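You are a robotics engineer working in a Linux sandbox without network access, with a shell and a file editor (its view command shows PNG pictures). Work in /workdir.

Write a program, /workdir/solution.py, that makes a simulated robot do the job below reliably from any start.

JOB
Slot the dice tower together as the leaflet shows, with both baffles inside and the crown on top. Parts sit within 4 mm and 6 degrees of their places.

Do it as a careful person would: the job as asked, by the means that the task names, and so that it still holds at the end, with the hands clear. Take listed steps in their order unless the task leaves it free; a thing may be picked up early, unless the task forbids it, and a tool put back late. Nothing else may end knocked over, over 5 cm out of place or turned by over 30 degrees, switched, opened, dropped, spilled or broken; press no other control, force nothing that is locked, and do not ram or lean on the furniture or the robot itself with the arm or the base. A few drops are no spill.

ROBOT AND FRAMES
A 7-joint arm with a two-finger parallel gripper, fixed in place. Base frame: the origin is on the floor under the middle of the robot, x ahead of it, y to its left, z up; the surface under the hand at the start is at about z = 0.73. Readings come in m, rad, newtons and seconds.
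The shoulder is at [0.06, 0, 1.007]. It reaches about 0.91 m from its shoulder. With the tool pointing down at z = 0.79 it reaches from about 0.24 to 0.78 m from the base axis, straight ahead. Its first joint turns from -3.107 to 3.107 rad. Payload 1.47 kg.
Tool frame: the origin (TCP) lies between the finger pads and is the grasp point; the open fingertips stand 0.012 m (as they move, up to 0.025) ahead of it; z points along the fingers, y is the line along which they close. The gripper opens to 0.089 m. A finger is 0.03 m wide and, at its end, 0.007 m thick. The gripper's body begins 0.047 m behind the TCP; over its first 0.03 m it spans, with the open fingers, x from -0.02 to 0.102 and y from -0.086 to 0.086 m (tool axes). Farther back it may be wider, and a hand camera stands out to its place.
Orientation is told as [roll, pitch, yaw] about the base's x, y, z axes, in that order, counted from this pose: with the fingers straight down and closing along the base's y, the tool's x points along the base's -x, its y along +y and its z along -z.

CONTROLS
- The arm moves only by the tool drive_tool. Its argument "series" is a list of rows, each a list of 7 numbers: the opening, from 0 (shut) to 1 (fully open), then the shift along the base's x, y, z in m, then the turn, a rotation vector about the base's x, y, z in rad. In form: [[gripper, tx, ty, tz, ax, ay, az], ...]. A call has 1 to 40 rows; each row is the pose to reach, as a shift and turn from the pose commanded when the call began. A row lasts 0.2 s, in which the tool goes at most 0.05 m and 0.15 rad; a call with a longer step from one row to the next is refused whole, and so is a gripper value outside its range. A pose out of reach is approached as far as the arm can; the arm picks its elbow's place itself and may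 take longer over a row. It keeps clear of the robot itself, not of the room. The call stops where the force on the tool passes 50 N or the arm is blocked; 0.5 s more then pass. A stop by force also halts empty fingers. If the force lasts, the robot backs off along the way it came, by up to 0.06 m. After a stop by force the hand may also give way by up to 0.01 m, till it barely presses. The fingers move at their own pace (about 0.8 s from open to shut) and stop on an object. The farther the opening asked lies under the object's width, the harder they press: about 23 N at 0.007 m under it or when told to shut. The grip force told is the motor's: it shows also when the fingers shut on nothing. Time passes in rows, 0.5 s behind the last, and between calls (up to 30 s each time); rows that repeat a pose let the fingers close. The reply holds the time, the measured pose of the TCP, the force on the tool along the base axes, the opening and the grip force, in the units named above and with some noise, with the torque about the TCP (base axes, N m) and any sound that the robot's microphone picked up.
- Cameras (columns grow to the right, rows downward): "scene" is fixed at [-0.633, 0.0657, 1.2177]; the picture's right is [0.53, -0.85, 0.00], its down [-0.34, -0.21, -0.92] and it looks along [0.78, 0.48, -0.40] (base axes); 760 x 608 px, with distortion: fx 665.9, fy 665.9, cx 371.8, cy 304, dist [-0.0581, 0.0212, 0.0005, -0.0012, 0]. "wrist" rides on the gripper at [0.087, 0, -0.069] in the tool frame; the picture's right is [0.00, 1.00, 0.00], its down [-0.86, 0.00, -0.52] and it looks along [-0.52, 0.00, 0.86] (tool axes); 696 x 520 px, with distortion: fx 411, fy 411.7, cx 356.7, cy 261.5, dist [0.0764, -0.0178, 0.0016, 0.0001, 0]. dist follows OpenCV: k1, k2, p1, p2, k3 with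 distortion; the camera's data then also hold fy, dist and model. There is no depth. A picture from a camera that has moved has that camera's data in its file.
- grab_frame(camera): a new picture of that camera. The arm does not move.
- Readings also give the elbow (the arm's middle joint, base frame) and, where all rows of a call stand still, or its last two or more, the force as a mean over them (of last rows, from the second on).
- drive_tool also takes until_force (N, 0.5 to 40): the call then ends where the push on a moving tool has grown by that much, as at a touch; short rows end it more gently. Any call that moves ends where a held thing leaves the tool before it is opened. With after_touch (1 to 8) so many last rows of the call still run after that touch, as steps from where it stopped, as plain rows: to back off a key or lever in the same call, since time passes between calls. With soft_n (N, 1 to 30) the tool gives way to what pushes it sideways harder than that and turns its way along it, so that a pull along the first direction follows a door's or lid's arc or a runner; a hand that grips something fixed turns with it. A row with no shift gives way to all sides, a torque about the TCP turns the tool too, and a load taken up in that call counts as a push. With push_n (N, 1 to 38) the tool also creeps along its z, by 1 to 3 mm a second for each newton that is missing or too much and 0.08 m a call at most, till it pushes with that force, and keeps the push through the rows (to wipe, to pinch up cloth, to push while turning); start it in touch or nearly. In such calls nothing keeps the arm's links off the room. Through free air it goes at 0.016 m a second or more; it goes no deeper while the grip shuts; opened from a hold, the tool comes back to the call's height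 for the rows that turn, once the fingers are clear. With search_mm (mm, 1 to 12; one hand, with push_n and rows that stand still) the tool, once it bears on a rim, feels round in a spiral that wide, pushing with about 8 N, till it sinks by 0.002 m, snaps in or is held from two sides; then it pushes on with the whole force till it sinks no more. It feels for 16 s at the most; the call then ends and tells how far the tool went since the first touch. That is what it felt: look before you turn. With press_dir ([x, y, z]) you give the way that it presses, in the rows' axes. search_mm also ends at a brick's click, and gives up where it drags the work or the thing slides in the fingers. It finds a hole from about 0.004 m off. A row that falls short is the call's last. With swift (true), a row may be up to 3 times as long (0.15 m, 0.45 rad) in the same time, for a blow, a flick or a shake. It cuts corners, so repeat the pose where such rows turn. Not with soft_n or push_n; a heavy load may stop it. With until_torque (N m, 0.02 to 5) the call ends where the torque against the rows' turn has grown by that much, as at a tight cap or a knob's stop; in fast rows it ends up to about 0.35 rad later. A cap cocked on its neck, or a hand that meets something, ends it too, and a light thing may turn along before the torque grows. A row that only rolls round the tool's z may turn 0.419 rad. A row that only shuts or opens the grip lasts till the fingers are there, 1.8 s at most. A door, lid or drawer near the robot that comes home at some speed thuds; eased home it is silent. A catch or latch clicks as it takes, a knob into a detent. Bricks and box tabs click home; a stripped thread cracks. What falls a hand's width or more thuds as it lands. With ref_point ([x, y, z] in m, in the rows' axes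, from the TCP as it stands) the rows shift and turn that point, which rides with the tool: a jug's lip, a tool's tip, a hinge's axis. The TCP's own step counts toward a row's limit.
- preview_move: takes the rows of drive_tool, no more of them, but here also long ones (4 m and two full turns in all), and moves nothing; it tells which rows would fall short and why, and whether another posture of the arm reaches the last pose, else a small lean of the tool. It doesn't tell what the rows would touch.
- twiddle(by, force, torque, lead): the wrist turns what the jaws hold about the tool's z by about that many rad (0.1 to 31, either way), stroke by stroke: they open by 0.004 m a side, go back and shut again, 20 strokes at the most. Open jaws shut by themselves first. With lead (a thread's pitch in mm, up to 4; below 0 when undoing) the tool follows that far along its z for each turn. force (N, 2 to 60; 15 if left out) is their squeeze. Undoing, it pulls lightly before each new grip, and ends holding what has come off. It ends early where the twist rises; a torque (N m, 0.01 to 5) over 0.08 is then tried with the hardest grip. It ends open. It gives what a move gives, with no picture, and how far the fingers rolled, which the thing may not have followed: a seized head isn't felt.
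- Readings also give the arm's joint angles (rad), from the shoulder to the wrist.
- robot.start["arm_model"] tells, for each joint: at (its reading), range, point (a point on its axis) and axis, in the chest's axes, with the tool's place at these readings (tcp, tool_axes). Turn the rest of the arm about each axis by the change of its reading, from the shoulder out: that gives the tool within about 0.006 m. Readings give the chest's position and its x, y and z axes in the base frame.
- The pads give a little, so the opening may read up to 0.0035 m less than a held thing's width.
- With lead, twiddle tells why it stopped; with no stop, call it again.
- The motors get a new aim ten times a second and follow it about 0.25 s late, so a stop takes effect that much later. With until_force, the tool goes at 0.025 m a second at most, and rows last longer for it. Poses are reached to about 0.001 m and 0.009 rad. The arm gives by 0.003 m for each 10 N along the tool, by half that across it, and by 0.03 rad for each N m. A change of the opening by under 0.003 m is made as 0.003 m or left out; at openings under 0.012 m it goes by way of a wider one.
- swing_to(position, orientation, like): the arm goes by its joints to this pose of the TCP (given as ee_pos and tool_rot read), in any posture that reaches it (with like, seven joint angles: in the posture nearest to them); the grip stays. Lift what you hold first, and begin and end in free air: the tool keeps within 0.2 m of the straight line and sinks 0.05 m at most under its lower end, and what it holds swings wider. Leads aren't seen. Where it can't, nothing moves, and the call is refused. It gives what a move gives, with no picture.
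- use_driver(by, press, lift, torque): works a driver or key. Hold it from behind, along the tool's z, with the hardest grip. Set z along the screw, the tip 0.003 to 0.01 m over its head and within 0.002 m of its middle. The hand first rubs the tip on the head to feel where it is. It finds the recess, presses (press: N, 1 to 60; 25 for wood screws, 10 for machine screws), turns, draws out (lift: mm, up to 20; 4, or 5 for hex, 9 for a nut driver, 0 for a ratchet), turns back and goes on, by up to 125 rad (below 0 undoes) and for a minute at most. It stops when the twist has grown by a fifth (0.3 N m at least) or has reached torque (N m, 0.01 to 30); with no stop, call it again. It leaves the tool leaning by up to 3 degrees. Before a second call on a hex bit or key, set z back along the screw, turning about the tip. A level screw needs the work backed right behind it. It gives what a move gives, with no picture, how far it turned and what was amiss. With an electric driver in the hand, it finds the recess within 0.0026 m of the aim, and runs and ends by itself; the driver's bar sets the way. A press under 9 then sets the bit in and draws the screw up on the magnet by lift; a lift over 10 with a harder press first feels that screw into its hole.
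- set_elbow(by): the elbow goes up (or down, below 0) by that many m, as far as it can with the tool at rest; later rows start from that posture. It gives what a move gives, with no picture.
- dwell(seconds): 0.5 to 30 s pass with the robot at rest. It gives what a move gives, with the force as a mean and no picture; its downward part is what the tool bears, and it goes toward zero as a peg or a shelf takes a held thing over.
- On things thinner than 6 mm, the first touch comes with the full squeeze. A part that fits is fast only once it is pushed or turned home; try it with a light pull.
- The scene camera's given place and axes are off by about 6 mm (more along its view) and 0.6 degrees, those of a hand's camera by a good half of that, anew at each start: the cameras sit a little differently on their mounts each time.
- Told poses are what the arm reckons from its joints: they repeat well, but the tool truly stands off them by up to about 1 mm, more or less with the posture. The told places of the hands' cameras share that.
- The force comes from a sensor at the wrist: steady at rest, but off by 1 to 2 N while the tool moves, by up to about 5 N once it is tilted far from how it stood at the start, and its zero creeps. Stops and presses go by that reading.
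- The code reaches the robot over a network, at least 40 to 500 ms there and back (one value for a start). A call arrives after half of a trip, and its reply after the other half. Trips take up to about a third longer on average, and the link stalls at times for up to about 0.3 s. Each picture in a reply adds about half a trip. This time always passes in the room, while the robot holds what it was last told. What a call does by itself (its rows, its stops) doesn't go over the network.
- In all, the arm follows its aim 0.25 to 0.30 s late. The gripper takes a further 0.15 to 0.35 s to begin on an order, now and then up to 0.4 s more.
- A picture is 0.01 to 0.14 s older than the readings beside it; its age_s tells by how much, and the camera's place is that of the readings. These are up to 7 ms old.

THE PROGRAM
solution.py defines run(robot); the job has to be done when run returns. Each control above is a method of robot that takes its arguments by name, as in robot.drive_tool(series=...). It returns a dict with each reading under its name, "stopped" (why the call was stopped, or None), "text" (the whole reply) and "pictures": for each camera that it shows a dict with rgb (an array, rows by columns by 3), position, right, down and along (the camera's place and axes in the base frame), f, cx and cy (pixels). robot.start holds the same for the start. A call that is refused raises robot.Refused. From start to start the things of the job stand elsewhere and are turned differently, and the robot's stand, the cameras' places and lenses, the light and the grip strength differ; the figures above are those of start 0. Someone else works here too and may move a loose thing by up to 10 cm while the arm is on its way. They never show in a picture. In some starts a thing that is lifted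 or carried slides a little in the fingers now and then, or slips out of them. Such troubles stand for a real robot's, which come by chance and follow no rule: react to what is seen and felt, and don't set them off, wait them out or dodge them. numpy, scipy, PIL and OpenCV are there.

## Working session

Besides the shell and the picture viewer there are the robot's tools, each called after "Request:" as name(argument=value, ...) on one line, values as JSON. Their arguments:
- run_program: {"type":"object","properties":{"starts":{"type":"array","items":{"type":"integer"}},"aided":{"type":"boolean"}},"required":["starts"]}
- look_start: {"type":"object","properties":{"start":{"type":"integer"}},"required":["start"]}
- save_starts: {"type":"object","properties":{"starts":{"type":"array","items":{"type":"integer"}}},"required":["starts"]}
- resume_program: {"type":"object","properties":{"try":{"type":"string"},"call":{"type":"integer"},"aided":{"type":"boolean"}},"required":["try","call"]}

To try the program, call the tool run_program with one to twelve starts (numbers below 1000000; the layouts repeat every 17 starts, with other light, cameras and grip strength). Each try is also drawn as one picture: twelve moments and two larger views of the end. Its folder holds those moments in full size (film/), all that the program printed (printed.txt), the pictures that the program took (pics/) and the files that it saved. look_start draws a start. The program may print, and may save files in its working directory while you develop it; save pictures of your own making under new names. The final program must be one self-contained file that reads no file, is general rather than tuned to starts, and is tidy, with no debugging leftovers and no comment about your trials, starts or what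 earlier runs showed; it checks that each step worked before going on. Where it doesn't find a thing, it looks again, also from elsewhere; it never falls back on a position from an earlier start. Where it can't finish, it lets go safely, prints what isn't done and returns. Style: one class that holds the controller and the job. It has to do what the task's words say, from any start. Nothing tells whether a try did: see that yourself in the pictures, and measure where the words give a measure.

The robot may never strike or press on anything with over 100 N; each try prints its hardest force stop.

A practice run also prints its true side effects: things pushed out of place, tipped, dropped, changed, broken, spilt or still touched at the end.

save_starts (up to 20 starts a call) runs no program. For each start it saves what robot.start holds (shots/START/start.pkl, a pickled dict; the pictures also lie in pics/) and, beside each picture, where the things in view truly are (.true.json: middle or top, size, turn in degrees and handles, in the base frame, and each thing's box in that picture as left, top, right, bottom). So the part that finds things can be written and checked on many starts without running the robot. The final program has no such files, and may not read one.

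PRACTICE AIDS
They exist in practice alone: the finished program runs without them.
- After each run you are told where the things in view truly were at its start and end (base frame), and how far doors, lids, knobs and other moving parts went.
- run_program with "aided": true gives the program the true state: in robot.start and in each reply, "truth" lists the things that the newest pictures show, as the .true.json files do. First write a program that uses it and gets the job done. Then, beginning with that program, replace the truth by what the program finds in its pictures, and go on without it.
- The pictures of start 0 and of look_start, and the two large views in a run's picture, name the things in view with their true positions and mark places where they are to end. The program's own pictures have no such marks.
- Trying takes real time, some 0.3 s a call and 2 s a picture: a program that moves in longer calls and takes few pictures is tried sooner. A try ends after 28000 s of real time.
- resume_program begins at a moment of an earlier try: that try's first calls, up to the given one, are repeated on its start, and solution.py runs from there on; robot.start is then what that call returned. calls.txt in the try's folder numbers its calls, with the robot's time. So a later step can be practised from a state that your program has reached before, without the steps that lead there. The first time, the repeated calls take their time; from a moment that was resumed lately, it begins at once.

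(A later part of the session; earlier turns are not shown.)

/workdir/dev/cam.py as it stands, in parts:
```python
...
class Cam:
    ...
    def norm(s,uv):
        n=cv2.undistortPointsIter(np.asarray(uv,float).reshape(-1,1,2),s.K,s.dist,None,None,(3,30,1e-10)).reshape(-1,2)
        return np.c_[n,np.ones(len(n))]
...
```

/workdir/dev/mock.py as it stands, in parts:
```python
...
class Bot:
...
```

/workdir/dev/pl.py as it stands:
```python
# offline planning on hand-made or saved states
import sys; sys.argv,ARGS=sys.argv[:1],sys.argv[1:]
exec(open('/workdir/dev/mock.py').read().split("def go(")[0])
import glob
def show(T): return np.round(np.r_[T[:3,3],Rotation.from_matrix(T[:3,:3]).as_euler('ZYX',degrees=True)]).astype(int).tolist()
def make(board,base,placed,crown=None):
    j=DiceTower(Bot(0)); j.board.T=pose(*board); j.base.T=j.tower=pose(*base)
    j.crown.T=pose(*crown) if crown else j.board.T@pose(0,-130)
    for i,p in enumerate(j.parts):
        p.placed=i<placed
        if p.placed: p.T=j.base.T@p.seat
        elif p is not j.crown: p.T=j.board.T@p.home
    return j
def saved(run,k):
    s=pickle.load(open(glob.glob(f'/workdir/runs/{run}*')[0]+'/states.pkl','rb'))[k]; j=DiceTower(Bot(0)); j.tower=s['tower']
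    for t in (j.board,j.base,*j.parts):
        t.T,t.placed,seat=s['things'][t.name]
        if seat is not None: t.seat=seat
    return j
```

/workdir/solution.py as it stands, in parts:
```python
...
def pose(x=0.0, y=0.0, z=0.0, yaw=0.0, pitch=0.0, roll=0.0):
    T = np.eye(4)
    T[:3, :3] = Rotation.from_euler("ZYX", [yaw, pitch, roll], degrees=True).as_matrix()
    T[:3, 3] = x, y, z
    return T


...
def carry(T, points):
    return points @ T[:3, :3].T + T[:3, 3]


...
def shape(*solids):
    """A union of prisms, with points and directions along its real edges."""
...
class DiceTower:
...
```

Request:
run_program(starts=[109,110,111,112,113,114,115,116,117,118,119,120])

```text
start 109: the program ran to its end; ended at 988 s after 336 calls; force stops 0; side effects: none; picture: runs/041_start109/film.png
truly, at the start (base frame, m): dice tower base middle [0.076, 0.615, 0.772], turned 0.0 degrees; slotted side wall middle [-0.138, 0.642, 0.844], turned 0.0 degrees; slotted side wall middle [0.292, 0.638, 0.844], turned 0.0 degrees; yellow baffle middle [-0.14, 0.46, 0.76], turned 0.0 degrees; yellow baffle middle [0.29, 0.456, 0.76], turned 0.0 degrees; blue end panel middle [-0.139, 0.572, 0.832], turned 0.0 degrees; red end panel middle [0.291, 0.568, 0.806], turned 0.0 degrees; tower crown middle [0.121, 0.473, 0.755], turned -42.0 degrees; red mailer left front ear middle [0.562, 0.411, 0.731], turned to -0.0 degrees (shut 90.0, open 0.0)
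truly, at the end (base frame, m): dice tower base middle [0.091, 0.6, 0.772], turned 165.0 degrees; slotted side wall middle [0.134, 0.549, 0.856], turned 166.0 degrees; slotted side wall middle [0.154, 0.624, 0.856], turned 165.0 degrees; yellow baffle middle [0.132, 0.589, 0.839], turned -14.0 degrees; yellow baffle middle [0.156, 0.583, 0.887], turned 166.0 degrees; blue end panel middle [0.178, 0.577, 0.867], turned 165.0 degrees; red end panel middle [0.11, 0.595, 0.893], turned 165.0 degrees; tower crown middle [0.144, 0.587, 0.964], turned 166.0 degrees; green felt board middle [0.076, 0.56, 0.742], turned 0.0 degrees; dice tower leaflet middle [0.014, 0.879, 0.863], turned -5.0 degrees
truly, parts that move: red mailer left front ear turns from 90 (shut) to 0 (open) degrees: -0 at the start, -0 to -0 on the way, -0 at the end; red mailer left inner wall turns from 90 (shut) to 0 (open) degrees: 0 at the start, 0 to 0 on the way, 0 at the end; red mailer left wall top turns from 90 (shut) to 0 (open) degrees: 0 at the start, 0 to 0 on the way, 0 at the end; red mailer left outer wall turns from 90 (shut) to 0 (open) degrees: -0 at the start, -0 to -0 on the way, -0 at the end; red mailer left lid wing turns from 90 (shut) to 0 (open) degrees: 0 at the start, 0 to 0 on the way, 0 at the end; red mailer left back ear turns from 90 (shut) to 0 (open) degrees: 0 at the start, 0 to 0 on the way, 0 at the end; red mailer back wall turns from 90 (shut) to 0 (open) degrees: -0 at the start, -0 to -0 on the way, -0 at the end
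Setback: the base isn't where it was
The dice tower is complete.

start 110: the program ran to its end; ended at 734 s after 290 calls; force stops 0; side effects: none; picture: runs/041_start110/film.png
truly, at the start (base frame, m): dice tower base middle [0.083, 0.525, 0.772], turned 107.0 degrees; slotted side wall middle [-0.157, 0.575, 0.844], turned 0.0 degrees; slotted side wall middle [0.273, 0.575, 0.844], turned 0.0 degrees; yellow baffle middle [-0.157, 0.393, 0.76], turned 0.0 degrees; yellow baffle middle [0.273, 0.393, 0.76], turned 0.0 degrees; blue end panel middle [-0.157, 0.505, 0.832], turned 0.0 degrees; red end panel middle [0.273, 0.505, 0.806], turned 0.0 degrees; tower crown middle [0.063, 0.323, 0.755], turned 19.0 degrees; green felt board middle [0.058, 0.495, 0.742], turned 0.0 degrees
truly, at the end (base frame, m): dice tower base middle [0.081, 0.521, 0.772], turned 166.0 degrees; slotted side wall middle [0.125, 0.469, 0.856], turned 165.0 degrees; slotted side wall middle [0.144, 0.545, 0.856], turned 165.0 degrees; yellow baffle middle [0.123, 0.51, 0.839], turned 166.0 degrees; yellow baffle middle [0.146, 0.503, 0.887], turned 166.0 degrees; blue end panel middle [0.168, 0.497, 0.867], turned 166.0 degrees; red end panel middle [0.101, 0.515, 0.893], turned 166.0 degrees; tower crown middle [0.135, 0.507, 0.964], turned 165.0 degrees; green felt board middle [0.058, 0.495, 0.742], turned 0.0 degrees; dice tower leaflet middle [0.17, 0.807, 0.863], turned 1.0 degrees
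truly, parts that move: red mailer left inner wall turns from 90 (shut) to 0 (open) degrees: 0 at the start, 0 to 0 on the way, 0 at the end; red mailer left wall top turns from 90 (shut) to 0 (open) degrees: 0 at the start, 0 to 0 on the way, 0 at the end; red mailer left outer wall turns from 90 (shut) to 0 (open) degrees: -0 at the start, -0 to -0 on the way, -0 at the end; red mailer left back ear turns from 90 (shut) to 0 (open) degrees: 0 at the start, 0 to 0 on the way, 0 at the end; red mailer left lid wing turns from 90 (shut) to 0 (open) degrees: 0 at the start, 0 to 0 on the way, 0 at the end; red mailer left front ear turns from 90 (shut) to 0 (open) degrees: -0 at the start, -0 to -0 on the way, -0 at the end
The dice tower is complete.

start 111: the program ran to its end; ended at 826 s after 325 calls; force stops 0; side effects: none; picture: runs/041_start111/film.png
truly, at the start (base frame, m): dice tower base middle [0.109, 0.551, 0.772], turned 1.0 degrees; slotted side wall middle [-0.107, 0.571, 0.844], turned 1.0 degrees; slotted side wall middle [0.323, 0.582, 0.844], turned 1.0 degrees; yellow baffle middle [-0.102, 0.389, 0.76], turned 1.0 degrees; yellow baffle middle [0.328, 0.4, 0.76], turned 1.0 degrees; blue end panel middle [-0.105, 0.501, 0.832], turned 1.0 degrees; red end panel middle [0.325, 0.512, 0.806], turned 1.0 degrees; tower crown middle [0.189, 0.377, 0.755], turned 166.0 degrees; red mailer left inner wall middle [0.526, 0.452, 0.731], turned to 0.0 degrees (shut 90.0, open 0.0); red mailer left front ear middle [0.612, 0.361, 0.731], turned to -0.0 degrees (shut 90.0, open 0.0); red mailer left wall top middle [0.563, 0.452, 0.731], turned to 0.0 degrees (shut 90.0, open 0.0); red mailer left outer wall middle [0.601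, 0.452, 0.731], turned to -0.0 degrees (shut 90.0, open 0.0); red mailer left back ear middle [0.612, 0.544, 0.731], turned to 0.0 degrees (shut 90.0, open 0.0); red mailer front wall middle [0.733, 0.36, 0.731], turned to 0.0 degrees (shut 90.0, open 0.0)
truly, at the end (base frame, m): dice tower base middle [0.114, 0.55, 0.772], turned 167.0 degrees; slotted side wall middle [0.159, 0.5, 0.856], turned 167.0 degrees; slotted side wall middle [0.177, 0.575, 0.856], turned 167.0 degrees; yellow baffle middle [0.156, 0.54, 0.839], turned 167.0 degrees; yellow baffle middle [0.18, 0.535, 0.887], turned 167.0 degrees; blue end panel middle [0.202, 0.53, 0.867], turned 167.0 degrees; red end panel middle [0.134, 0.545, 0.893], turned 167.0 degrees; tower crown middle [0.168, 0.537, 0.964], turned 168.0 degrees; green felt board middle [0.11, 0.496, 0.742], turned 1.0 degrees; dice tower leaflet middle [0.071, 0.821, 0.863], turned 1.0 degrees; blue card deck middle [0.508, 0.63, 0.739], turned 4.0 degrees; red mailer left inner wall middle [0.526, 0.452, 0.731], turned to 0.0 degrees (shut 90.0, open 0.0); red mailer left wall top middle [0.563, 0.452, 0.731], turned to 0.0 degrees (shut 90.0, open 0.0)
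truly, parts that move: red mailer left inner wall turns from 90 (shut) to 0 (open) degrees: 0 at the start, 0 to 0 on the way, 0 at the end; red mailer left front ear turns from 90 (shut) to 0 (open) degrees: -0 at the start, -0 to -0 on the way, -0 at the end; red mailer left wall top turns from 90 (shut) to 0 (open) degrees: 0 at the start, 0 to 0 on the way, 0 at the end; red mailer left outer wall turns from 90 (shut) to 0 (open) degrees: -0 at the start, -0 to -0 on the way, -0 at the end; red mailer left back ear turns from 90 (shut) to 0 (open) degrees: 0 at the start, 0 to 0 on the way, 0 at the end; red mailer front wall turns from 90 (shut) to 0 (open) degrees: 0 at the start, 0 to 0 on the way, 0 at the end; red mailer left lid wing turns from 90 (shut) to 0 (open) degrees: 0 at the start, 0 to 0 on the way, 0 at the end
The dice tower is complete.

start 112: the program ran to its end; ended at 744 s after 302 calls; force stops 0; side effects: none; picture: runs/041_start112/film.png
truly, at the start (base frame, m): dice tower base middle [0.43, 0.489, 0.772], turned -45.0 degrees; slotted side wall middle [0.296, 0.659, 0.844], turned -45.0 degrees; slotted side wall middle [0.6, 0.355, 0.844], turned -45.0 degrees; yellow baffle middle [0.167, 0.53, 0.76], turned -45.0 degrees; yellow baffle middle [0.471, 0.226, 0.76], turned -45.0 degrees; blue end panel middle [0.246, 0.61, 0.832], turned -45.0 degrees; red end panel middle [0.55, 0.305, 0.806], turned -45.0 degrees; tower crown middle [0.288, 0.29, 0.754], turned -145.0 degrees; green felt board middle [0.391, 0.45, 0.742], turned -45.0 degrees
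truly, at the end (base frame, m): dice tower base middle [0.379, 0.415, 0.772], turned -31.0 degrees; slotted side wall middle [0.352, 0.476, 0.856], turned -31.0 degrees; slotted side wall middle [0.311, 0.409, 0.856], turned -31.0 degrees; yellow baffle middle [0.321, 0.449, 0.887], turned 149.0 degrees; yellow baffle middle [0.342, 0.437, 0.839], turned -31.0 degrees; blue end panel middle [0.301, 0.46, 0.867], turned 149.0 degrees; red end panel middle [0.362, 0.424, 0.893], turned -31.0 degrees; tower crown middle [0.332, 0.443, 0.964], turned 149.0 degrees; green felt board middle [0.391, 0.45, 0.742], turned -45.0 degrees; dice tower leaflet middle [0.612, 0.677, 0.863], turned -47.0 degrees
truly, parts that move: red mailer left inner wall turns from 90 (shut) to 0 (open) degrees: 0 at the start, 0 to 0 on the way, 0 at the end; red mailer left wall top turns from 90 (shut) to 0 (open) degrees: 0 at the start, 0 to 0 on the way, 0 at the end; red mailer left lid wing turns from 90 (shut) to 0 (open) degrees: 0 at the start, 0 to 0 on the way, 0 at the end; red mailer left back ear turns from 90 (shut) to 0 (open) degrees: 0 at the start, 0 to 0 on the way, 0 at the end; red mailer left outer wall turns from 90 (shut) to 0 (open) degrees: -0 at the start, -0 to -0 on the way, -0 at the end; red mailer left front ear turns from 90 (shut) to 0 (open) degrees: -0 at the start, -0 to -0 on the way, -0 at the end
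The dice tower is complete.

start 113: the program ran to its end; ended at 734 s after 291 calls; force stops 0; side effects: none; picture: runs/041_start113/film.png
truly, at the start (base frame, m): dice tower base middle [0.12, 0.534, 0.772], turned -2.0 degrees; slotted side wall middle [-0.094, 0.568, 0.844], turned -2.0 degrees; slotted side wall middle [0.336, 0.55, 0.844], turned -2.0 degrees; yellow baffle middle [-0.101, 0.386, 0.76], turned -2.0 degrees; yellow baffle middle [0.329, 0.368, 0.76], turned -2.0 degrees; blue end panel middle [-0.096, 0.498, 0.832], turned -2.0 degrees; red end panel middle [0.333, 0.48, 0.806], turned -2.0 degrees; tower crown middle [0.103, 0.319, 0.755], turned 100.0 degrees; red mailer left inner wall middle [0.526, 0.402, 0.731], turned to 0.0 degrees (shut 90.0, open 0.0); red mailer left wall top middle [0.563, 0.402, 0.731], turned to 0.0 degrees (shut 90.0, open 0.0); red mailer left front ear middle [0.612, 0.311, 0.731], turned to -0.0 degrees (shut 90.0, open 0.0); red mailer left outer wall middle [0.601, 0.402, 0.731], turned to -0.0 degrees (shut 90.0, open 0.0); red mailer left back ear middle [0.612, 0.494, 0.731], turned to 0.0 degrees (shut 90.0, open 0.0); blue card deck middle [0.508, 0.58, 0.739], turned 4.0 degrees
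truly, at the end (base frame, m): dice tower base middle [0.122, 0.533, 0.772], turned 164.0 degrees; slotted side wall middle [0.164, 0.481, 0.856], turned 164.0 degrees; slotted side wall middle [0.185, 0.556, 0.856], turned 164.0 degrees; yellow baffle middle [0.163, 0.522, 0.839], turned 164.0 degrees; yellow baffle middle [0.186, 0.515, 0.887], turned 164.0 degrees; blue end panel middle [0.208, 0.509, 0.867], turned 164.0 degrees; red end panel middle [0.141, 0.527, 0.893], turned 164.0 degrees; tower crown middle [0.175, 0.519, 0.964], turned 165.0 degrees; dice tower leaflet middle [0.141, 0.808, 0.863], turned -3.0 degrees; green felt board middle [0.118, 0.479, 0.742], turned -2.0 degrees
truly, parts that move: red mailer left inner wall turns from 90 (shut) to 0 (open) degrees: 0 at the start, 0 to 0 on the way, 0 at the end; red mailer left wall top turns from 90 (shut) to 0 (open) degrees: 0 at the start, 0 to 0 on the way, 0 at the end; red mailer left front ear turns from 90 (shut) to 0 (open) degrees: -0 at the start, -0 to -0 on the way, -0 at the end; red mailer left outer wall turns from 90 (shut) to 0 (open) degrees: -0 at the start, -0 to -0 on the way, -0 at the end; red mailer left back ear turns from 90 (shut) to 0 (open) degrees: 0 at the start, 0 to 0 on the way, 0 at the end; red mailer left lid wing turns from 90 (shut) to 0 (open) degrees: 0 at the start, 0 to 0 on the way, 0 at the end
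The dice tower is complete.

start 114: the program ran to its end; ended at 870 s after 318 calls; force stops 0; side effects: none; picture: runs/041_start114/film.png
truly, at the start (base frame, m): dice tower base middle [0.031, 0.626, 0.772], turned -3.0 degrees; slotted side wall middle [-0.183, 0.661, 0.844], turned -3.0 degrees; slotted side wall middle [0.247, 0.641, 0.844], turned -3.0 degrees; yellow baffle middle [-0.191, 0.479, 0.76], turned -3.0 degrees; yellow baffle middle [0.238, 0.459, 0.76], turned -3.0 degrees; blue end panel middle [-0.186, 0.591, 0.832], turned -3.0 degrees; red end panel middle [0.244, 0.571, 0.806], turned -3.0 degrees; tower crown middle [-0.001, 0.437, 0.755], turned 138.0 degrees; red mailer left inner wall middle [0.427, 0.502, 0.731], turned to 0.0 degrees (shut 90.0, open 0.0); red mailer left front ear middle [0.512, 0.411, 0.731], turned to -0.0 degrees (shut 90.0, open 0.0); red mailer left wall top middle [0.463, 0.502, 0.731], turned to 0.0 degrees (shut 90.0, open 0.0); red mailer left outer wall middle [0.501, 0.502, 0.731], turned to -0.0 degrees (shut 90.0, open 0.0); green felt board middle [0.028, 0.571, 0.742], turned -3.0 degrees
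truly, at the end (base frame, m): dice tower base middle [0.048, 0.611, 0.772], turned 177.0 degrees; slotted side wall middle [0.101, 0.569, 0.856], turned 177.0 degrees; slotted side wall middle [0.104, 0.647, 0.856], turned 177.0 degrees; yellow baffle middle [0.09, 0.609, 0.839], turned 178.0 degrees; yellow baffle middle [0.115, 0.607, 0.887], turned 178.0 degrees; blue end panel middle [0.137, 0.606, 0.867], turned -3.0 degrees; red end panel middle [0.068, 0.609, 0.893], turned 177.0 degrees; tower crown middle [0.103, 0.608, 0.964], turned -3.0 degrees; green felt board middle [0.028, 0.571, 0.742], turned -3.0 degrees; dice tower leaflet middle [0.046, 0.899, 0.863], turned 4.0 degrees; blue card deck middle [0.408, 0.68, 0.739], turned 4.0 degrees; red mailer left inner wall middle [0.427, 0.502, 0.731], turned to 0.0 degrees (shut 90.0, open 0.0)
truly, parts that move: red mailer left inner wall turns from 90 (shut) to 0 (open) degrees: 0 at the start, 0 to 0 on the way, 0 at the end; red mailer left front ear turns from 90 (shut) to 0 (open) degrees: -0 at the start, -0 to -0 on the way, -0 at the end; red mailer left wall top turns from 90 (shut) to 0 (open) degrees: 0 at the start, 0 to 0 on the way, 0 at the end; red mailer left outer wall turns from 90 (shut) to 0 (open) degrees: -0 at the start, -0 to -0 on the way, -0 at the end; red mailer left back ear turns from 90 (shut) to 0 (open) degrees: 0 at the start, 0 to 0 on the way, 0 at the end; red mailer left lid wing turns from 90 (shut) to 0 (open) degrees: 0 at the start, 0 to 0 on the way, 0 at the end; red mailer lid turns from 90 (shut) to 0 (open) degrees: -0 at the start, -0 to -0 on the way, -0 at the end
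Setback: the base isn't where it was
The dice tower is complete.

start 115: the program ran to its end; ended at 1190 s after 429 calls; force stops 0; side effects: none; picture: runs/041_start115/film.png
truly, at the start (base frame, m): dice tower base middle [0.008, 0.65, 0.772], turned 0.0 degrees; slotted side wall middle [-0.207, 0.675, 0.844], turned 0.0 degrees; slotted side wall middle [0.223, 0.675, 0.844], turned 0.0 degrees; yellow baffle middle [-0.207, 0.493, 0.76], turned 0.0 degrees; yellow baffle middle [0.223, 0.493, 0.76], turned 0.0 degrees; blue end panel middle [-0.207, 0.605, 0.832], turned 0.0 degrees; red end panel middle [0.223, 0.605, 0.806], turned 0.0 degrees; tower crown middle [0.011, 0.456, 0.755], turned 26.0 degrees; red mailer left inner wall middle [0.427, 0.502, 0.731], turned to 0.0 degrees (shut 90.0, open 0.0); green felt board middle [0.008, 0.595, 0.742], turned 0.0 degrees; red mailer left wall top middle [0.463, 0.502, 0.731], turned to 0.0 degrees (shut 90.0, open 0.0); red mailer left front ear middle [0.512, 0.411, 0.731], turned to -0.0 degrees (shut 90.0, open 0.0)
truly, at the end (base frame, m): dice tower base middle [0.025, 0.622, 0.772], turned -179.0 degrees; slotted side wall middle [0.081, 0.583, 0.856], turned -179.0 degrees; slotted side wall middle [0.08, 0.662, 0.856], turned -179.0 degrees; yellow baffle middle [0.068, 0.622, 0.839], turned -179.0 degrees; yellow baffle middle [0.093, 0.622, 0.887], turned 1.0 degrees; blue end panel middle [0.116, 0.622, 0.867], turned 1.0 degrees; red end panel middle [0.045, 0.621, 0.893], turned -179.0 degrees; tower crown middle [0.081, 0.623, 0.964], turned -179.0 degrees; green felt board middle [0.009, 0.595, 0.742], turned 0.0 degrees; blue card deck middle [0.408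, 0.68, 0.739], turned 4.0 degrees; dice tower leaflet middle [-0.045, 0.9, 0.863], turned 3.0 degrees; red mailer left inner wall middle [0.427, 0.502, 0.731], turned to 0.0 degrees (shut 90.0, open 0.0)
truly, parts that move: red mailer left inner wall turns from 90 (shut) to 0 (open) degrees: 0 at the start, 0 to 0 on the way, 0 at the end; red mailer left wall top turns from 90 (shut) to 0 (open) degrees: 0 at the start, 0 to 0 on the way, 0 at the end; red mailer left front ear turns from 90 (shut) to 0 (open) degrees: -0 at the start, -0 to -0 on the way, -0 at the end; red mailer left lid wing turns from 90 (shut) to 0 (open) degrees: 0 at the start, 0 to 0 on the way, 0 at the end; red mailer left outer wall turns from 90 (shut) to 0 (open) degrees: -0 at the start, -0 to -0 on the way, -0 at the end
Setback: the lower baffle isn't in its place
Setback: the lower baffle wasn't found
The dice tower is complete.

start 116: the program ran to its end; ended at 820 s after 292 calls; force stops 0; side effects: none; picture: runs/041_start116/film.png
truly, at the start (base frame, m): dice tower base middle [0.078, 0.551, 0.772], turned 8.0 degrees; slotted side wall middle [-0.126, 0.568, 0.844], turned -5.0 degrees; slotted side wall middle [0.302, 0.528, 0.844], turned -5.0 degrees; yellow baffle middle [-0.143, 0.387, 0.76], turned -5.0 degrees; yellow baffle middle [0.285, 0.347, 0.76], turned -5.0 degrees; blue end panel middle [-0.133, 0.499, 0.832], turned -5.0 degrees; red end panel middle [0.296, 0.459, 0.806], turned -5.0 degrees; tower crown middle [0.125, 0.382, 0.755], turned -180.0 degrees; red mailer left inner wall middle [0.476, 0.402, 0.731], turned to 0.0 degrees (shut 90.0, open 0.0); red mailer left wall top middle [0.513, 0.402, 0.731],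 turned to 0.0 degrees (shut 90.0, open 0.0); red mailer left outer wall middle [0.551, 0.402, 0.731], turned to -0.0 degrees (shut 90.0, open 0.0); red mailer left front ear middle [0.562, 0.311, 0.731], turned to -0.0 degrees (shut 90.0, open 0.0); red mailer left back ear middle [0.562, 0.494, 0.731], turned to 0.0 degrees (shut 90.0, open 0.0); blue card deck middle [0.458, 0.58, 0.739], turned 4.0 degrees; red mailer front wall middle [0.683, 0.31, 0.731], turned to 0.0 degrees (shut 90.0, open 0.0); red mailer middle [0.683, 0.403, 0.731], turned 0.0 degrees
truly, at the end (base frame, m): dice tower base middle [0.088, 0.539, 0.772], turned 175.0 degrees; slotted side wall middle [0.14, 0.495, 0.856], turned 174.0 degrees; slotted side wall middle [0.147, 0.572, 0.856], turned 175.0 degrees; yellow baffle middle [0.131, 0.535, 0.839], turned 175.0 degrees; yellow baffle middle [0.155, 0.532, 0.887], turned 175.0 degrees; blue end panel middle [0.178, 0.53, 0.867], turned 175.0 degrees; red end panel middle [0.108, 0.536, 0.893], turned 175.0 degrees; tower crown middle [0.143, 0.534, 0.964], turned -5.0 degrees; dice tower leaflet middle [0.019, 0.821, 0.863], turned -1.0 degrees; green felt board middle [0.08, 0.469, 0.742], turned -5.0 degrees
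truly, parts that move: red mailer left inner wall turns from 90 (shut) to 0 (open) degrees: 0 at the start, 0 to 0 on the way, 0 at the end; red mailer left wall top turns from 90 (shut) to 0 (open) degrees: 0 at the start, 0 to 0 on the way, 0 at the end; red mailer left outer wall turns from 90 (shut) to 0 (open) degrees: -0 at the start, -0 to -0 on the way, -0 at the end; red mailer left front ear turns from 90 (shut) to 0 (open) degrees: -0 at the start, -0 to -0 on the way, -0 at the end; red mailer left back ear turns from 90 (shut) to 0 (open) degrees: 0 at the start, 0 to 0 on the way, 0 at the end; red mailer front wall turns from 90 (shut) to 0 (open) degrees: 0 at the start, 0 to 0 on the way, 0 at the end; red mailer left lid wing turns from 90 (shut) to 0 (open) degrees: 0 at the start, 0 to 0 on the way, 0 at the end
The dice tower is complete.

start 117: the program ran to its end; ended at 998 s after 334 calls; force stops 0; side effects: none; picture: runs/041_start117/film.png
truly, at the start (base frame, m): dice tower base middle [0.05, 0.501, 0.772], turned -168.0 degrees; slotted side wall middle [-0.158, 0.539, 0.844], turned -1.0 degrees; slotted side wall middle [0.272, 0.531, 0.844], turned -1.0 degrees; yellow baffle middle [-0.161, 0.357, 0.76], turned -1.0 degrees; yellow baffle middle [0.269, 0.349, 0.76], turned -1.0 degrees; blue end panel middle [-0.159, 0.469, 0.832], turned -1.0 degrees; red end panel middle [0.271, 0.461, 0.806], turned -1.0 degrees; tower crown middle [0.114, 0.326, 0.755], turned 49.0 degrees; green felt board middle [0.056, 0.455, 0.742], turned -1.0 degrees
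truly, at the end (base frame, m): dice tower base middle [0.071, 0.523, 0.772], turned 165.0 degrees; slotted side wall middle [0.114, 0.471, 0.856], turned 165.0 degrees; slotted side wall middle [0.135, 0.546, 0.856], turned 165.0 degrees; yellow baffle middle [0.113, 0.512, 0.839], turned 165.0 degrees; yellow baffle middle [0.136, 0.505, 0.887], turned 165.0 degrees; blue end panel middle [0.158, 0.499, 0.867], turned 165.0 degrees; red end panel middle [0.091, 0.517, 0.893], turned 165.0 degrees; tower crown middle [0.125, 0.508, 0.964], turned 165.0 degrees; dice tower leaflet middle [0.118, 0.794, 0.863], turned -1.0 degrees; green felt board middle [0.056, 0.455, 0.742], turned -1.0 degrees; blue card deck middle [0.458, 0.58, 0.739], turned 4.0 degrees; red mailer left inner wall middle [0.477, 0.402, 0.731], turned to 0.0 degrees (shut 90.0, open 0.0)
truly, parts that move: red mailer left inner wall turns from 90 (shut) to 0 (open) degrees: 0 at the start, 0 to 0 on the way, 0 at the end; red mailer left wall top turns from 90 (shut) to 0 (open) degrees: 0 at the start, 0 to 0 on the way, 0 at the end; red mailer left outer wall turns from 90 (shut) to 0 (open) degrees: -0 at the start, -0 to -0 on the way, -0 at the end; red mailer left back ear turns from 90 (shut) to 0 (open) degrees: 0 at the start, 0 to 0 on the way, 0 at the end; red mailer left lid wing turns from 90 (shut) to 0 (open) degrees: 0 at the start, 0 to 0 on the way, 0 at the end; red mailer left front ear turns from 90 (shut) to 0 (open) degrees: -0 at the start, -0 to -0 on the way, -0 at the end
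Setback: the base isn't where it was
The dice tower is complete.

start 118: the program ran to its end; ended at 754 s after 291 calls; force stops 0; side effects: none; picture: runs/041_start118/film.png
truly, at the start (base frame, m): dice tower base middle [0.013, 0.531, 0.772], turned 0.0 degrees; slotted side wall middle [-0.202, 0.555, 0.844], turned 0.0 degrees; slotted side wall middle [0.228, 0.556, 0.844], turned 0.0 degrees; yellow baffle middle [-0.202, 0.373, 0.76], turned 0.0 degrees; yellow baffle middle [0.228, 0.374, 0.76], turned 0.0 degrees; blue end panel middle [-0.202, 0.485, 0.832], turned 0.0 degrees; red end panel middle [0.228, 0.486, 0.806], turned 0.0 degrees; tower crown middle [-0.033, 0.395, 0.755], turned -96.0 degrees; green felt board middle [0.013, 0.476, 0.742], turned 0.0 degrees; red mailer left inner wall middle [0.427, 0.402, 0.731], turned to 0.0 degrees (shut 90.0, open 0.0); red mailer left wall top middle [0.463, 0.402, 0.731], turned to 0.0 degrees (shut 90.0, open 0.0); red mailer left outer wall middle [0.501, 0.402, 0.731], turned to -0.0 degrees (shut 90.0, open 0.0); red mailer left front ear middle [0.512, 0.311, 0.731], turned to -0.0 degrees (shut 90.0, open 0.0); blue card deck middle [0.408, 0.58, 0.739], turned 4.0 degrees
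truly, at the end (base frame, m): dice tower base middle [0.03, 0.547, 0.772], turned 166.0 degrees; slotted side wall middle [0.075, 0.495, 0.856], turned 166.0 degrees; slotted side wall middle [0.093, 0.571, 0.856], turned 166.0 degrees; yellow baffle middle [0.072, 0.536, 0.839], turned 166.0 degrees; yellow baffle middle [0.096, 0.53, 0.887], turned 166.0 degrees; blue end panel middle [0.118, 0.524, 0.867], turned 166.0 degrees; red end panel middle [0.05, 0.541, 0.893], turned 166.0 degrees; tower crown middle [0.085, 0.534, 0.964], turned -14.0 degrees; dice tower leaflet middle [0.018, 0.786, 0.863], turned 2.0 degrees; green felt board middle [0.013, 0.476, 0.742], turned 0.0 degrees; blue card deck middle [0.408, 0.58, 0.739], turned 4.0 degrees; red mailer left inner wall middle [0.427, 0.402, 0.731], turned to 0.0 degrees (shut 90.0, open 0.0)
truly, parts that move: red mailer left inner wall turns from 90 (shut) to 0 (open) degrees: 0 at the start, 0 to 0 on the way, 0 at the end; red mailer left wall top turns from 90 (shut) to 0 (open) degrees: 0 at the start, 0 to 0 on the way, 0 at the end; red mailer left outer wall turns from 90 (shut) to 0 (open) degrees: -0 at the start, -0 to -0 on the way, -0 at the end; red mailer left front ear turns from 90 (shut) to 0 (open) degrees: -0 at the start, -0 to -0 on the way, -0 at the end; red mailer left back ear turns from 90 (shut) to 0 (open) degrees: 0 at the start, 0 to 0 on the way, 0 at the end; red mailer left lid wing turns from 90 (shut) to 0 (open) degrees: 0 at the start, 0 to 0 on the way, 0 at the end
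The dice tower is complete.

start 119: the program ran to its end; ended at 764 s after 292 calls; force stops 0; side effects: none; picture: runs/041_start119/film.png
truly, at the start (base frame, m): dice tower base middle [-0.013, 0.594, 0.772], turned 89.0 degrees; slotted side wall middle [-0.186, 0.62, 0.844], turned 0.0 degrees; slotted side wall middle [0.244, 0.621, 0.844], turned 0.0 degrees; yellow baffle middle [-0.185, 0.438, 0.76], turned 0.0 degrees; yellow baffle middle [0.245, 0.439, 0.76], turned 0.0 degrees; blue end panel middle [-0.186, 0.55, 0.832], turned 0.0 degrees; red end panel middle [0.244, 0.551, 0.806], turned 0.0 degrees; tower crown middle [0.11, 0.357, 0.755], turned -122.0 degrees; green felt board middle [0.029, 0.54, 0.742], turned 0.0 degrees
truly, at the end (base frame, m): dice tower base middle [0.048, 0.579, 0.772], turned 166.0 degrees; slotted side wall middle [0.092, 0.528, 0.856], turned 166.0 degrees; slotted side wall middle [0.111, 0.604, 0.856], turned 167.0 degrees; yellow baffle middle [0.09, 0.569, 0.839], turned 167.0 degrees; yellow baffle middle [0.113, 0.563, 0.887], turned 167.0 degrees; blue end panel middle [0.135, 0.558, 0.867], turned 166.0 degrees; red end panel middle [0.067, 0.574, 0.893], turned 167.0 degrees; tower crown middle [0.101, 0.565, 0.964], turned -13.0 degrees; green felt board middle [0.029, 0.54, 0.742], turned 0.0 degrees; dice tower leaflet middle [-0.043, 0.849, 0.863], turned 3.0 degrees
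truly, parts that move: red mailer left inner wall turns from 90 (shut) to 0 (open) degrees: 0 at the start, 0 to 0 on the way, 0 at the end; red mailer left wall top turns from 90 (shut) to 0 (open) degrees: 0 at the start, 0 to 0 on the way, 0 at the end; red mailer left outer wall turns from 90 (shut) to 0 (open) degrees: -0 at the start, -0 to -0 on the way, -0 at the end; red mailer left back ear turns from 90 (shut) to 0 (open) degrees: 0 at the start, 0 to 0 on the way, 0 at the end; red mailer left front ear turns from 90 (shut) to 0 (open) degrees: -0 at the start, -0 to -0 on the way, -0 at the end; red mailer left lid wing turns from 90 (shut) to 0 (open) degrees: 0 at the start, 0 to 0 on the way, 0 at the end
The dice tower is complete.

start 120: the program ran to its end; ended at 1062 s after 370 calls; force stops 0; side effects: none; picture: runs/041_start120/film.png
truly, at the start (base frame, m): dice tower base middle [0.065, 0.645, 0.772], turned 0.0 degrees; slotted side wall middle [-0.15, 0.669, 0.844], turned 0.0 degrees; slotted side wall middle [0.28, 0.671, 0.844], turned 0.0 degrees; yellow baffle middle [-0.149, 0.487, 0.76], turned 0.0 degrees; yellow baffle middle [0.281, 0.489, 0.76], turned 0.0 degrees; blue end panel middle [-0.15, 0.599, 0.832], turned 0.0 degrees; red end panel middle [0.28, 0.601, 0.806], turned 0.0 degrees; tower crown middle [0.002, 0.42, 0.755], turned -117.0 degrees; red mailer left inner wall middle [0.477, 0.502, 0.731], turned to 0.0 degrees (shut 90.0, open 0.0); red mailer left wall top middle [0.513, 0.502, 0.731], turned to 0.0 degrees (shut 90.0, open 0.0); red mailer left front ear middle [0.562, 0.411, 0.731], turned to -0.0 degrees (shut 90.0, open 0.0); red mailer left outer wall middle [0.551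, 0.502, 0.731], turned to -0.0 degrees (shut 90.0, open 0.0); red mailer left back ear middle [0.562, 0.594, 0.731], turned to 0.0 degrees (shut 90.0, open 0.0); blue card deck middle [0.458, 0.68, 0.739], turned 4.0 degrees; red mailer front wall middle [0.683, 0.409, 0.731], turned to 0.0 degrees (shut 90.0, open 0.0)
truly, at the end (base frame, m): dice tower base middle [0.067, 0.584, 0.772], turned 166.0 degrees; slotted side wall middle [0.111, 0.533, 0.856], turned 166.0 degrees; slotted side wall middle [0.129, 0.609, 0.856], turned 166.0 degrees; yellow baffle middle [0.108, 0.574, 0.839], turned 166.0 degrees; yellow baffle middle [0.132, 0.568, 0.887], turned 166.0 degrees; blue end panel middle [0.153, 0.562, 0.867], turned 166.0 degrees; red end panel middle [0.086, 0.579, 0.893], turned 166.0 degrees; tower crown middle [0.12, 0.571, 0.964], turned -14.0 degrees; green felt board middle [0.065, 0.59, 0.742], turned 0.0 degrees; blue card deck middle [0.458, 0.68, 0.739], turned 4.0 degrees; dice tower leaflet middle [0.003, 0.903, 0.863], turned 0.0 degrees
truly, parts that move: red mailer left inner wall turns from 90 (shut) to 0 (open) degrees: 0 at the start, 0 to 0 on the way, 0 at the end; red mailer left wall top turns from 90 (shut) to 0 (open) degrees: 0 at the start, 0 to 0 on the way, 0 at the end; red mailer left front ear turns from 90 (shut) to 0 (open) degrees: -0 at the start, -0 to -0 on the way, -0 at the end; red mailer left outer wall turns from 90 (shut) to 0 (open) degrees: -0 at the start, -0 to -0 on the way, -0 at the end; red mailer left back ear turns from 90 (shut) to 0 (open) degrees: 0 at the start, 0 to 0 on the way, 0 at the end; red mailer front wall turns from 90 (shut) to 0 (open) degrees: 0 at the start, 0 to 0 on the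 way, 0 at the end; red mailer left lid wing turns from 90 (shut) to 0 (open) degrees: 0 at the start, 0 to 0 on the way, 0 at the end; red mailer back wall turns from 90 (shut) to 0 (open) degrees: -0 at the start, -0 to -0 on the way, -0 at the end
Setback: the red end panel slipped out of the fingers
The dice tower is complete.
```

```bash
cd /workdir/dev; cmp ../solution.py solution_041.py && cmp ../solution.py ../runs/041_start120/solution.py && echo "solution.py is the file that was run"; cat > /tmp/chk.py <<'E'
import numpy as np
exec(open('/workdir/dev/pl.py').read())
j=DiceTower(Bot(0))
seats=[carry(p.seat,p.shape.hull.mean(0))+[0,0,739] for p in j.parts]
# base x y yaw | walls, baffles, blue, red, crown: x y z yaw  (true end states from the tool's reply)
D={109:"91 600 165|134 549 856 166|154 624 856 165|132 589 839 -14|156 583 887 166|178 577 867 165|110 595 893 165|144 587 964 166",
110:"81 521 166|125 469 856 165|144 545 856 165|123 510 839 166|146 503 887 166|168 497 867 166|101 515 893 166|135 507 964 165",
111:"114 550 167|159 500 856 167|177 575 856 167|156 540 839 167|180 535 887 167|202 530 867 167|134 545 893 167|168 537 964 168",
112:"379 415 -31|352 476 856 -31|311 409 856 -31|321 449 887 149|342 437 839 -31|301 460 867 149|362 424 893 -31|332 443 964 149",
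113:"122 533 164|164 481 856 164|185 556 856 164|163 522 839 164|186 515 887 164|208 509 867 164|141 527 893 164|175 519 964 165",
114:"48 611 177|101 569 856 177|104 647 856 177|90 609 839 178|115 607 887 178|137 606 867 -3|68 609 893 177|103 608 964 -3",
115:"25 622 -179|81 583 856 -179|80 662 856 -179|68 622 839 -179|93 622 887 1|116 622 867 1|45 621 893 -179|81 623 964 -179",
116:"88 539 175|140 495 856 174|147 572 856 175|131 535 839 175|155 532 887 175|178 530 867 175|108 536 893 175|143 534 964 -5",
117:"71 523 165|114 471 856 165|135 546 856 165|113 512 839 165|136 505 887 165|158 499 867 165|91 517 893 165|125 508 964 165",
118:"30 547 166|75 495 856 166|93 571 856 166|72 536 839 166|96 530 887 166|118 524 867 166|50 541 893 166|85 534 964 -14",
119:"48 579 166|92 528 856 166|111 604 856 167|90 569 839 167|113 563 887 167|135 558 867 166|67 574 893 167|101 565 964 -13",
120:"67 584 166|111 533 856 166|129 609 856 166|108 574 839 166|132 568 887 166|153 562 867 166|86 579 893 166|120 571 964 -14"}
for n,s in D.items():
    b,*P=[list(map(float,x.split())) for x in s.split('|')]; B=inv(pose(b[0],b[1],0,b[2]))
    d=[[norm(carry(B,np.array(p[:3]))-q) for q in seats] for p in P]
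    print(n,'worst %.1f mm'%np.min(d,1).max(),'%.0f deg'%max(abs((p[3]-b[2]+90)%180-90) for p in P),'seats filled',len(set(np.argmin(d,1))))
E
python3 /tmp/chk.py; cat ../runs/041_start115/printed.txt; ls ../runs/041_start115/film
```

```text
solution.py is the file that was run
109 worst 1.6 mm 1 deg seats filled 7
110 worst 2.3 mm 1 deg seats filled 7
111 worst 1.2 mm 1 deg seats filled 7
112 worst 1.7 mm 0 deg seats filled 7
113 worst 1.5 mm 1 deg seats filled 7
114 worst 1.4 mm 1 deg seats filled 7
115 worst 1.9 mm 0 deg seats filled 7
116 worst 1.4 mm 1 deg seats filled 7
117 worst 1.5 mm 0 deg seats filled 7
118 worst 1.9 mm 0 deg seats filled 7
119 worst 1.3 mm 1 deg seats filled 7
120 worst 1.4 mm 0 deg seats filled 7
Setback: the lower baffle isn't in its place
Setback: the lower baffle wasn't found
The dice tower is complete.
00_0s.png
01_59s.png
02_154s.png
03_216s.png
04_354s.png
05_483s.png
06_672s.png
07_790s.png
08_920s.png
09_1061s.png
10_1163s.png
11_1190s.png
```

View /workdir/runs/041_start115/film.png

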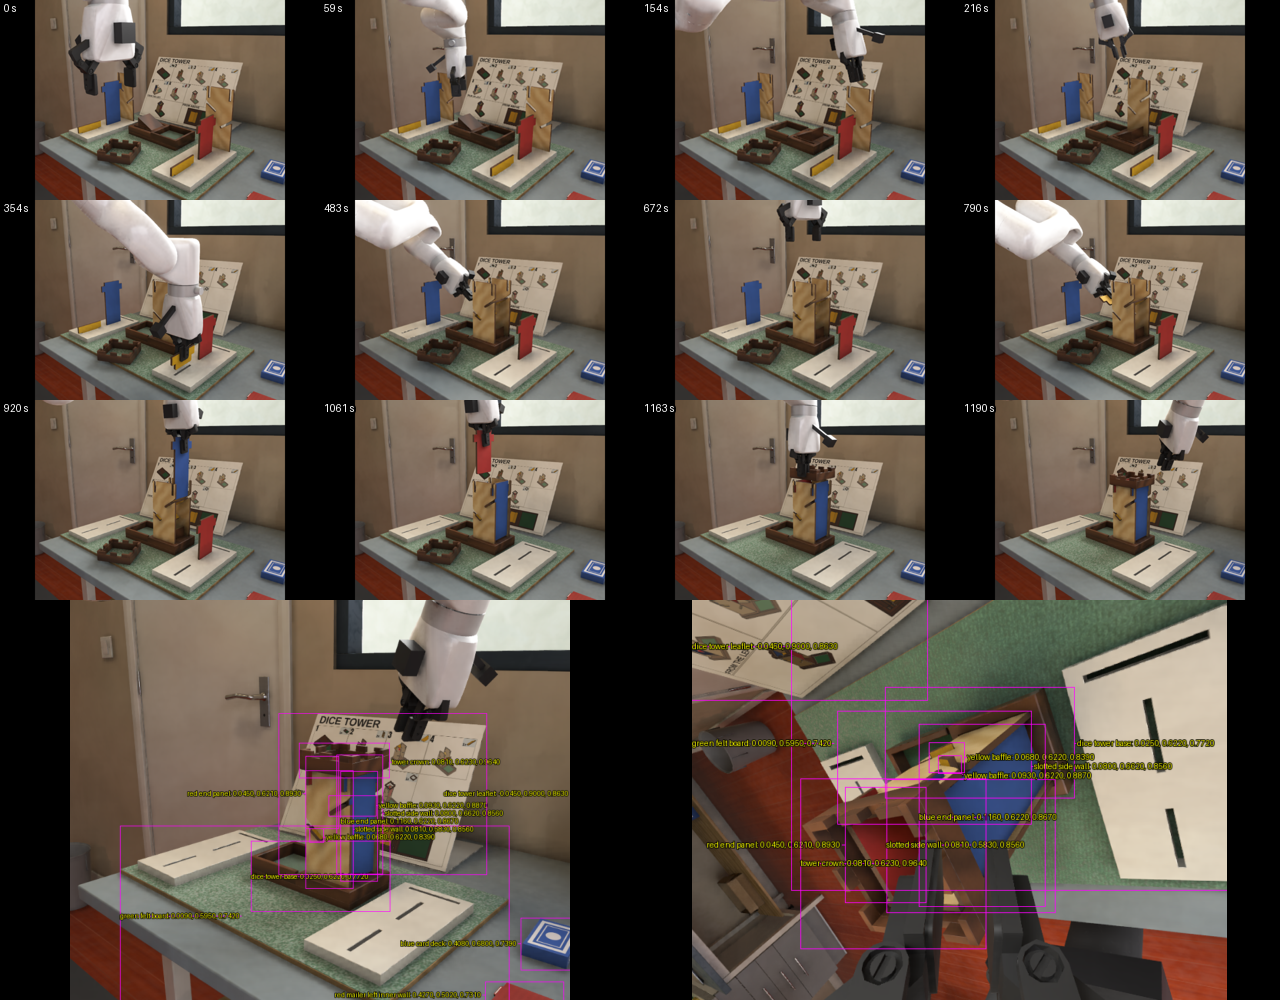

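```bash
cd /workdir/runs/041_start115; ls pics | grep png | wc -l; awk '/grab_frame/{n++} {print n": "$0}' calls.txt | grep -E " 4[5-9][0-9]\.| 5[0-2][0-9]\." | cut -c1-150 | head -40; ls pics | grep png | sed -n '44,70p' | tr '\n' ' '
```

```text
134
57: 182 450.4 s drive_tool
57: 183 455.4 s drive_tool
57: 184 456.4 s drive_tool
58: 185 456.4 s grab_frame
59: 186 456.6 s grab_frame
59: 187 458.3 s drive_tool
59: 188 464.1 s drive_tool
59: 189 466.3 s drive_tool
59: 190 467.9 s dwell
59: 191 469.5 s drive_tool
59: 192 473.1 s drive_tool
59: 193 474.7 s drive_tool
59: 194 480.3 s drive_tool
59: 195 483.3 s drive_tool
59: 196 490.0 s drive_tool
59: 197 494.8 s drive_tool
60: 198 494.9 s grab_frame
60: 199 501.4 s drive_tool
61: 200 501.5 s grab_frame
61: 201 503.5 s drive_tool
61: 202 506.5 s drive_tool
61: 203 508.8 s drive_tool
61: 204 510.5 s swing_to
61: 205 512.7 s drive_tool
61: 206 517.5 s drive_tool
62: 207 517.6 s grab_frame
62: 208 524.7 s drive_tool
63: 209 524.8 s grab_frame
158_wrist.png 160_wrist.png 164_wrist.png 170_wrist.png 171_scene.png 173_wrist.png 174_scene.png 178_wrist.png 179_scene.png 190_wrist.png 192_wrist.png 199_wrist.png 205_wrist.png 206_scene.png 209_wrist.png 210_scene.png 214_wrist.png 215_scene.png 228_wrist.png 230_wrist.png 238_wrist.png 240_wrist.png 242_wrist.png 246_wrist.png 250_wrist.png 252_wrist.png 255_wrist.png 
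```

```bash
cd /workdir/runs/041_start115; python3 - <<'E'
from PIL import Image
ims=[Image.open(f'pics/{n}.png').convert('RGB').resize((464,346)) for n in ('178_wrist','190_wrist','192_wrist','199_wrist','228_wrist','230_wrist')]
M=Image.new('RGB',(464*3,346*2))
for i,m in enumerate(ims): M.paste(m,(464*(i%3),346*(i//3)))
M.save('/tmp/m115.png')
E
ls pics | grep png | sed -n '52,66p' | tr '\n' ' '
```

```text
179_scene.png 190_wrist.png 192_wrist.png 199_wrist.png 205_wrist.png 206_scene.png 209_wrist.png 210_scene.png 214_wrist.png 215_scene.png 228_wrist.png 230_wrist.png 238_wrist.png 240_wrist.png 242_wrist.png 
```

View /tmp/m115.png

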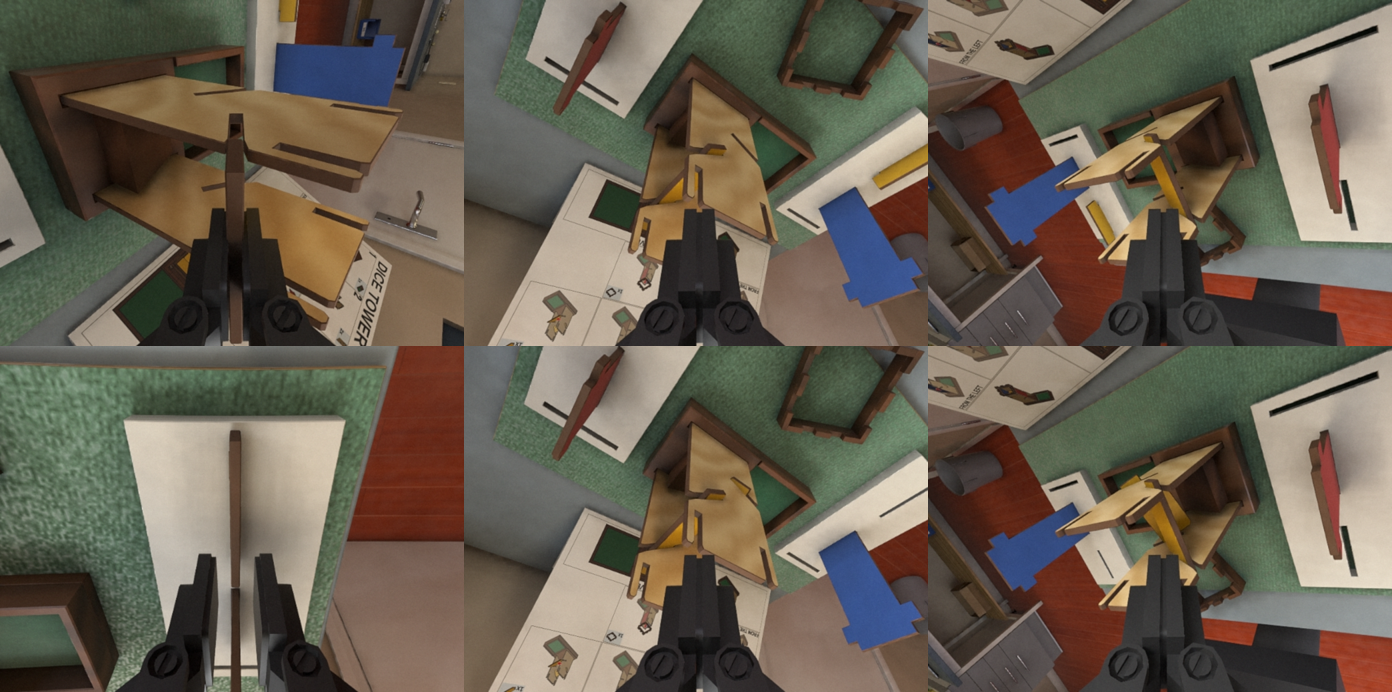

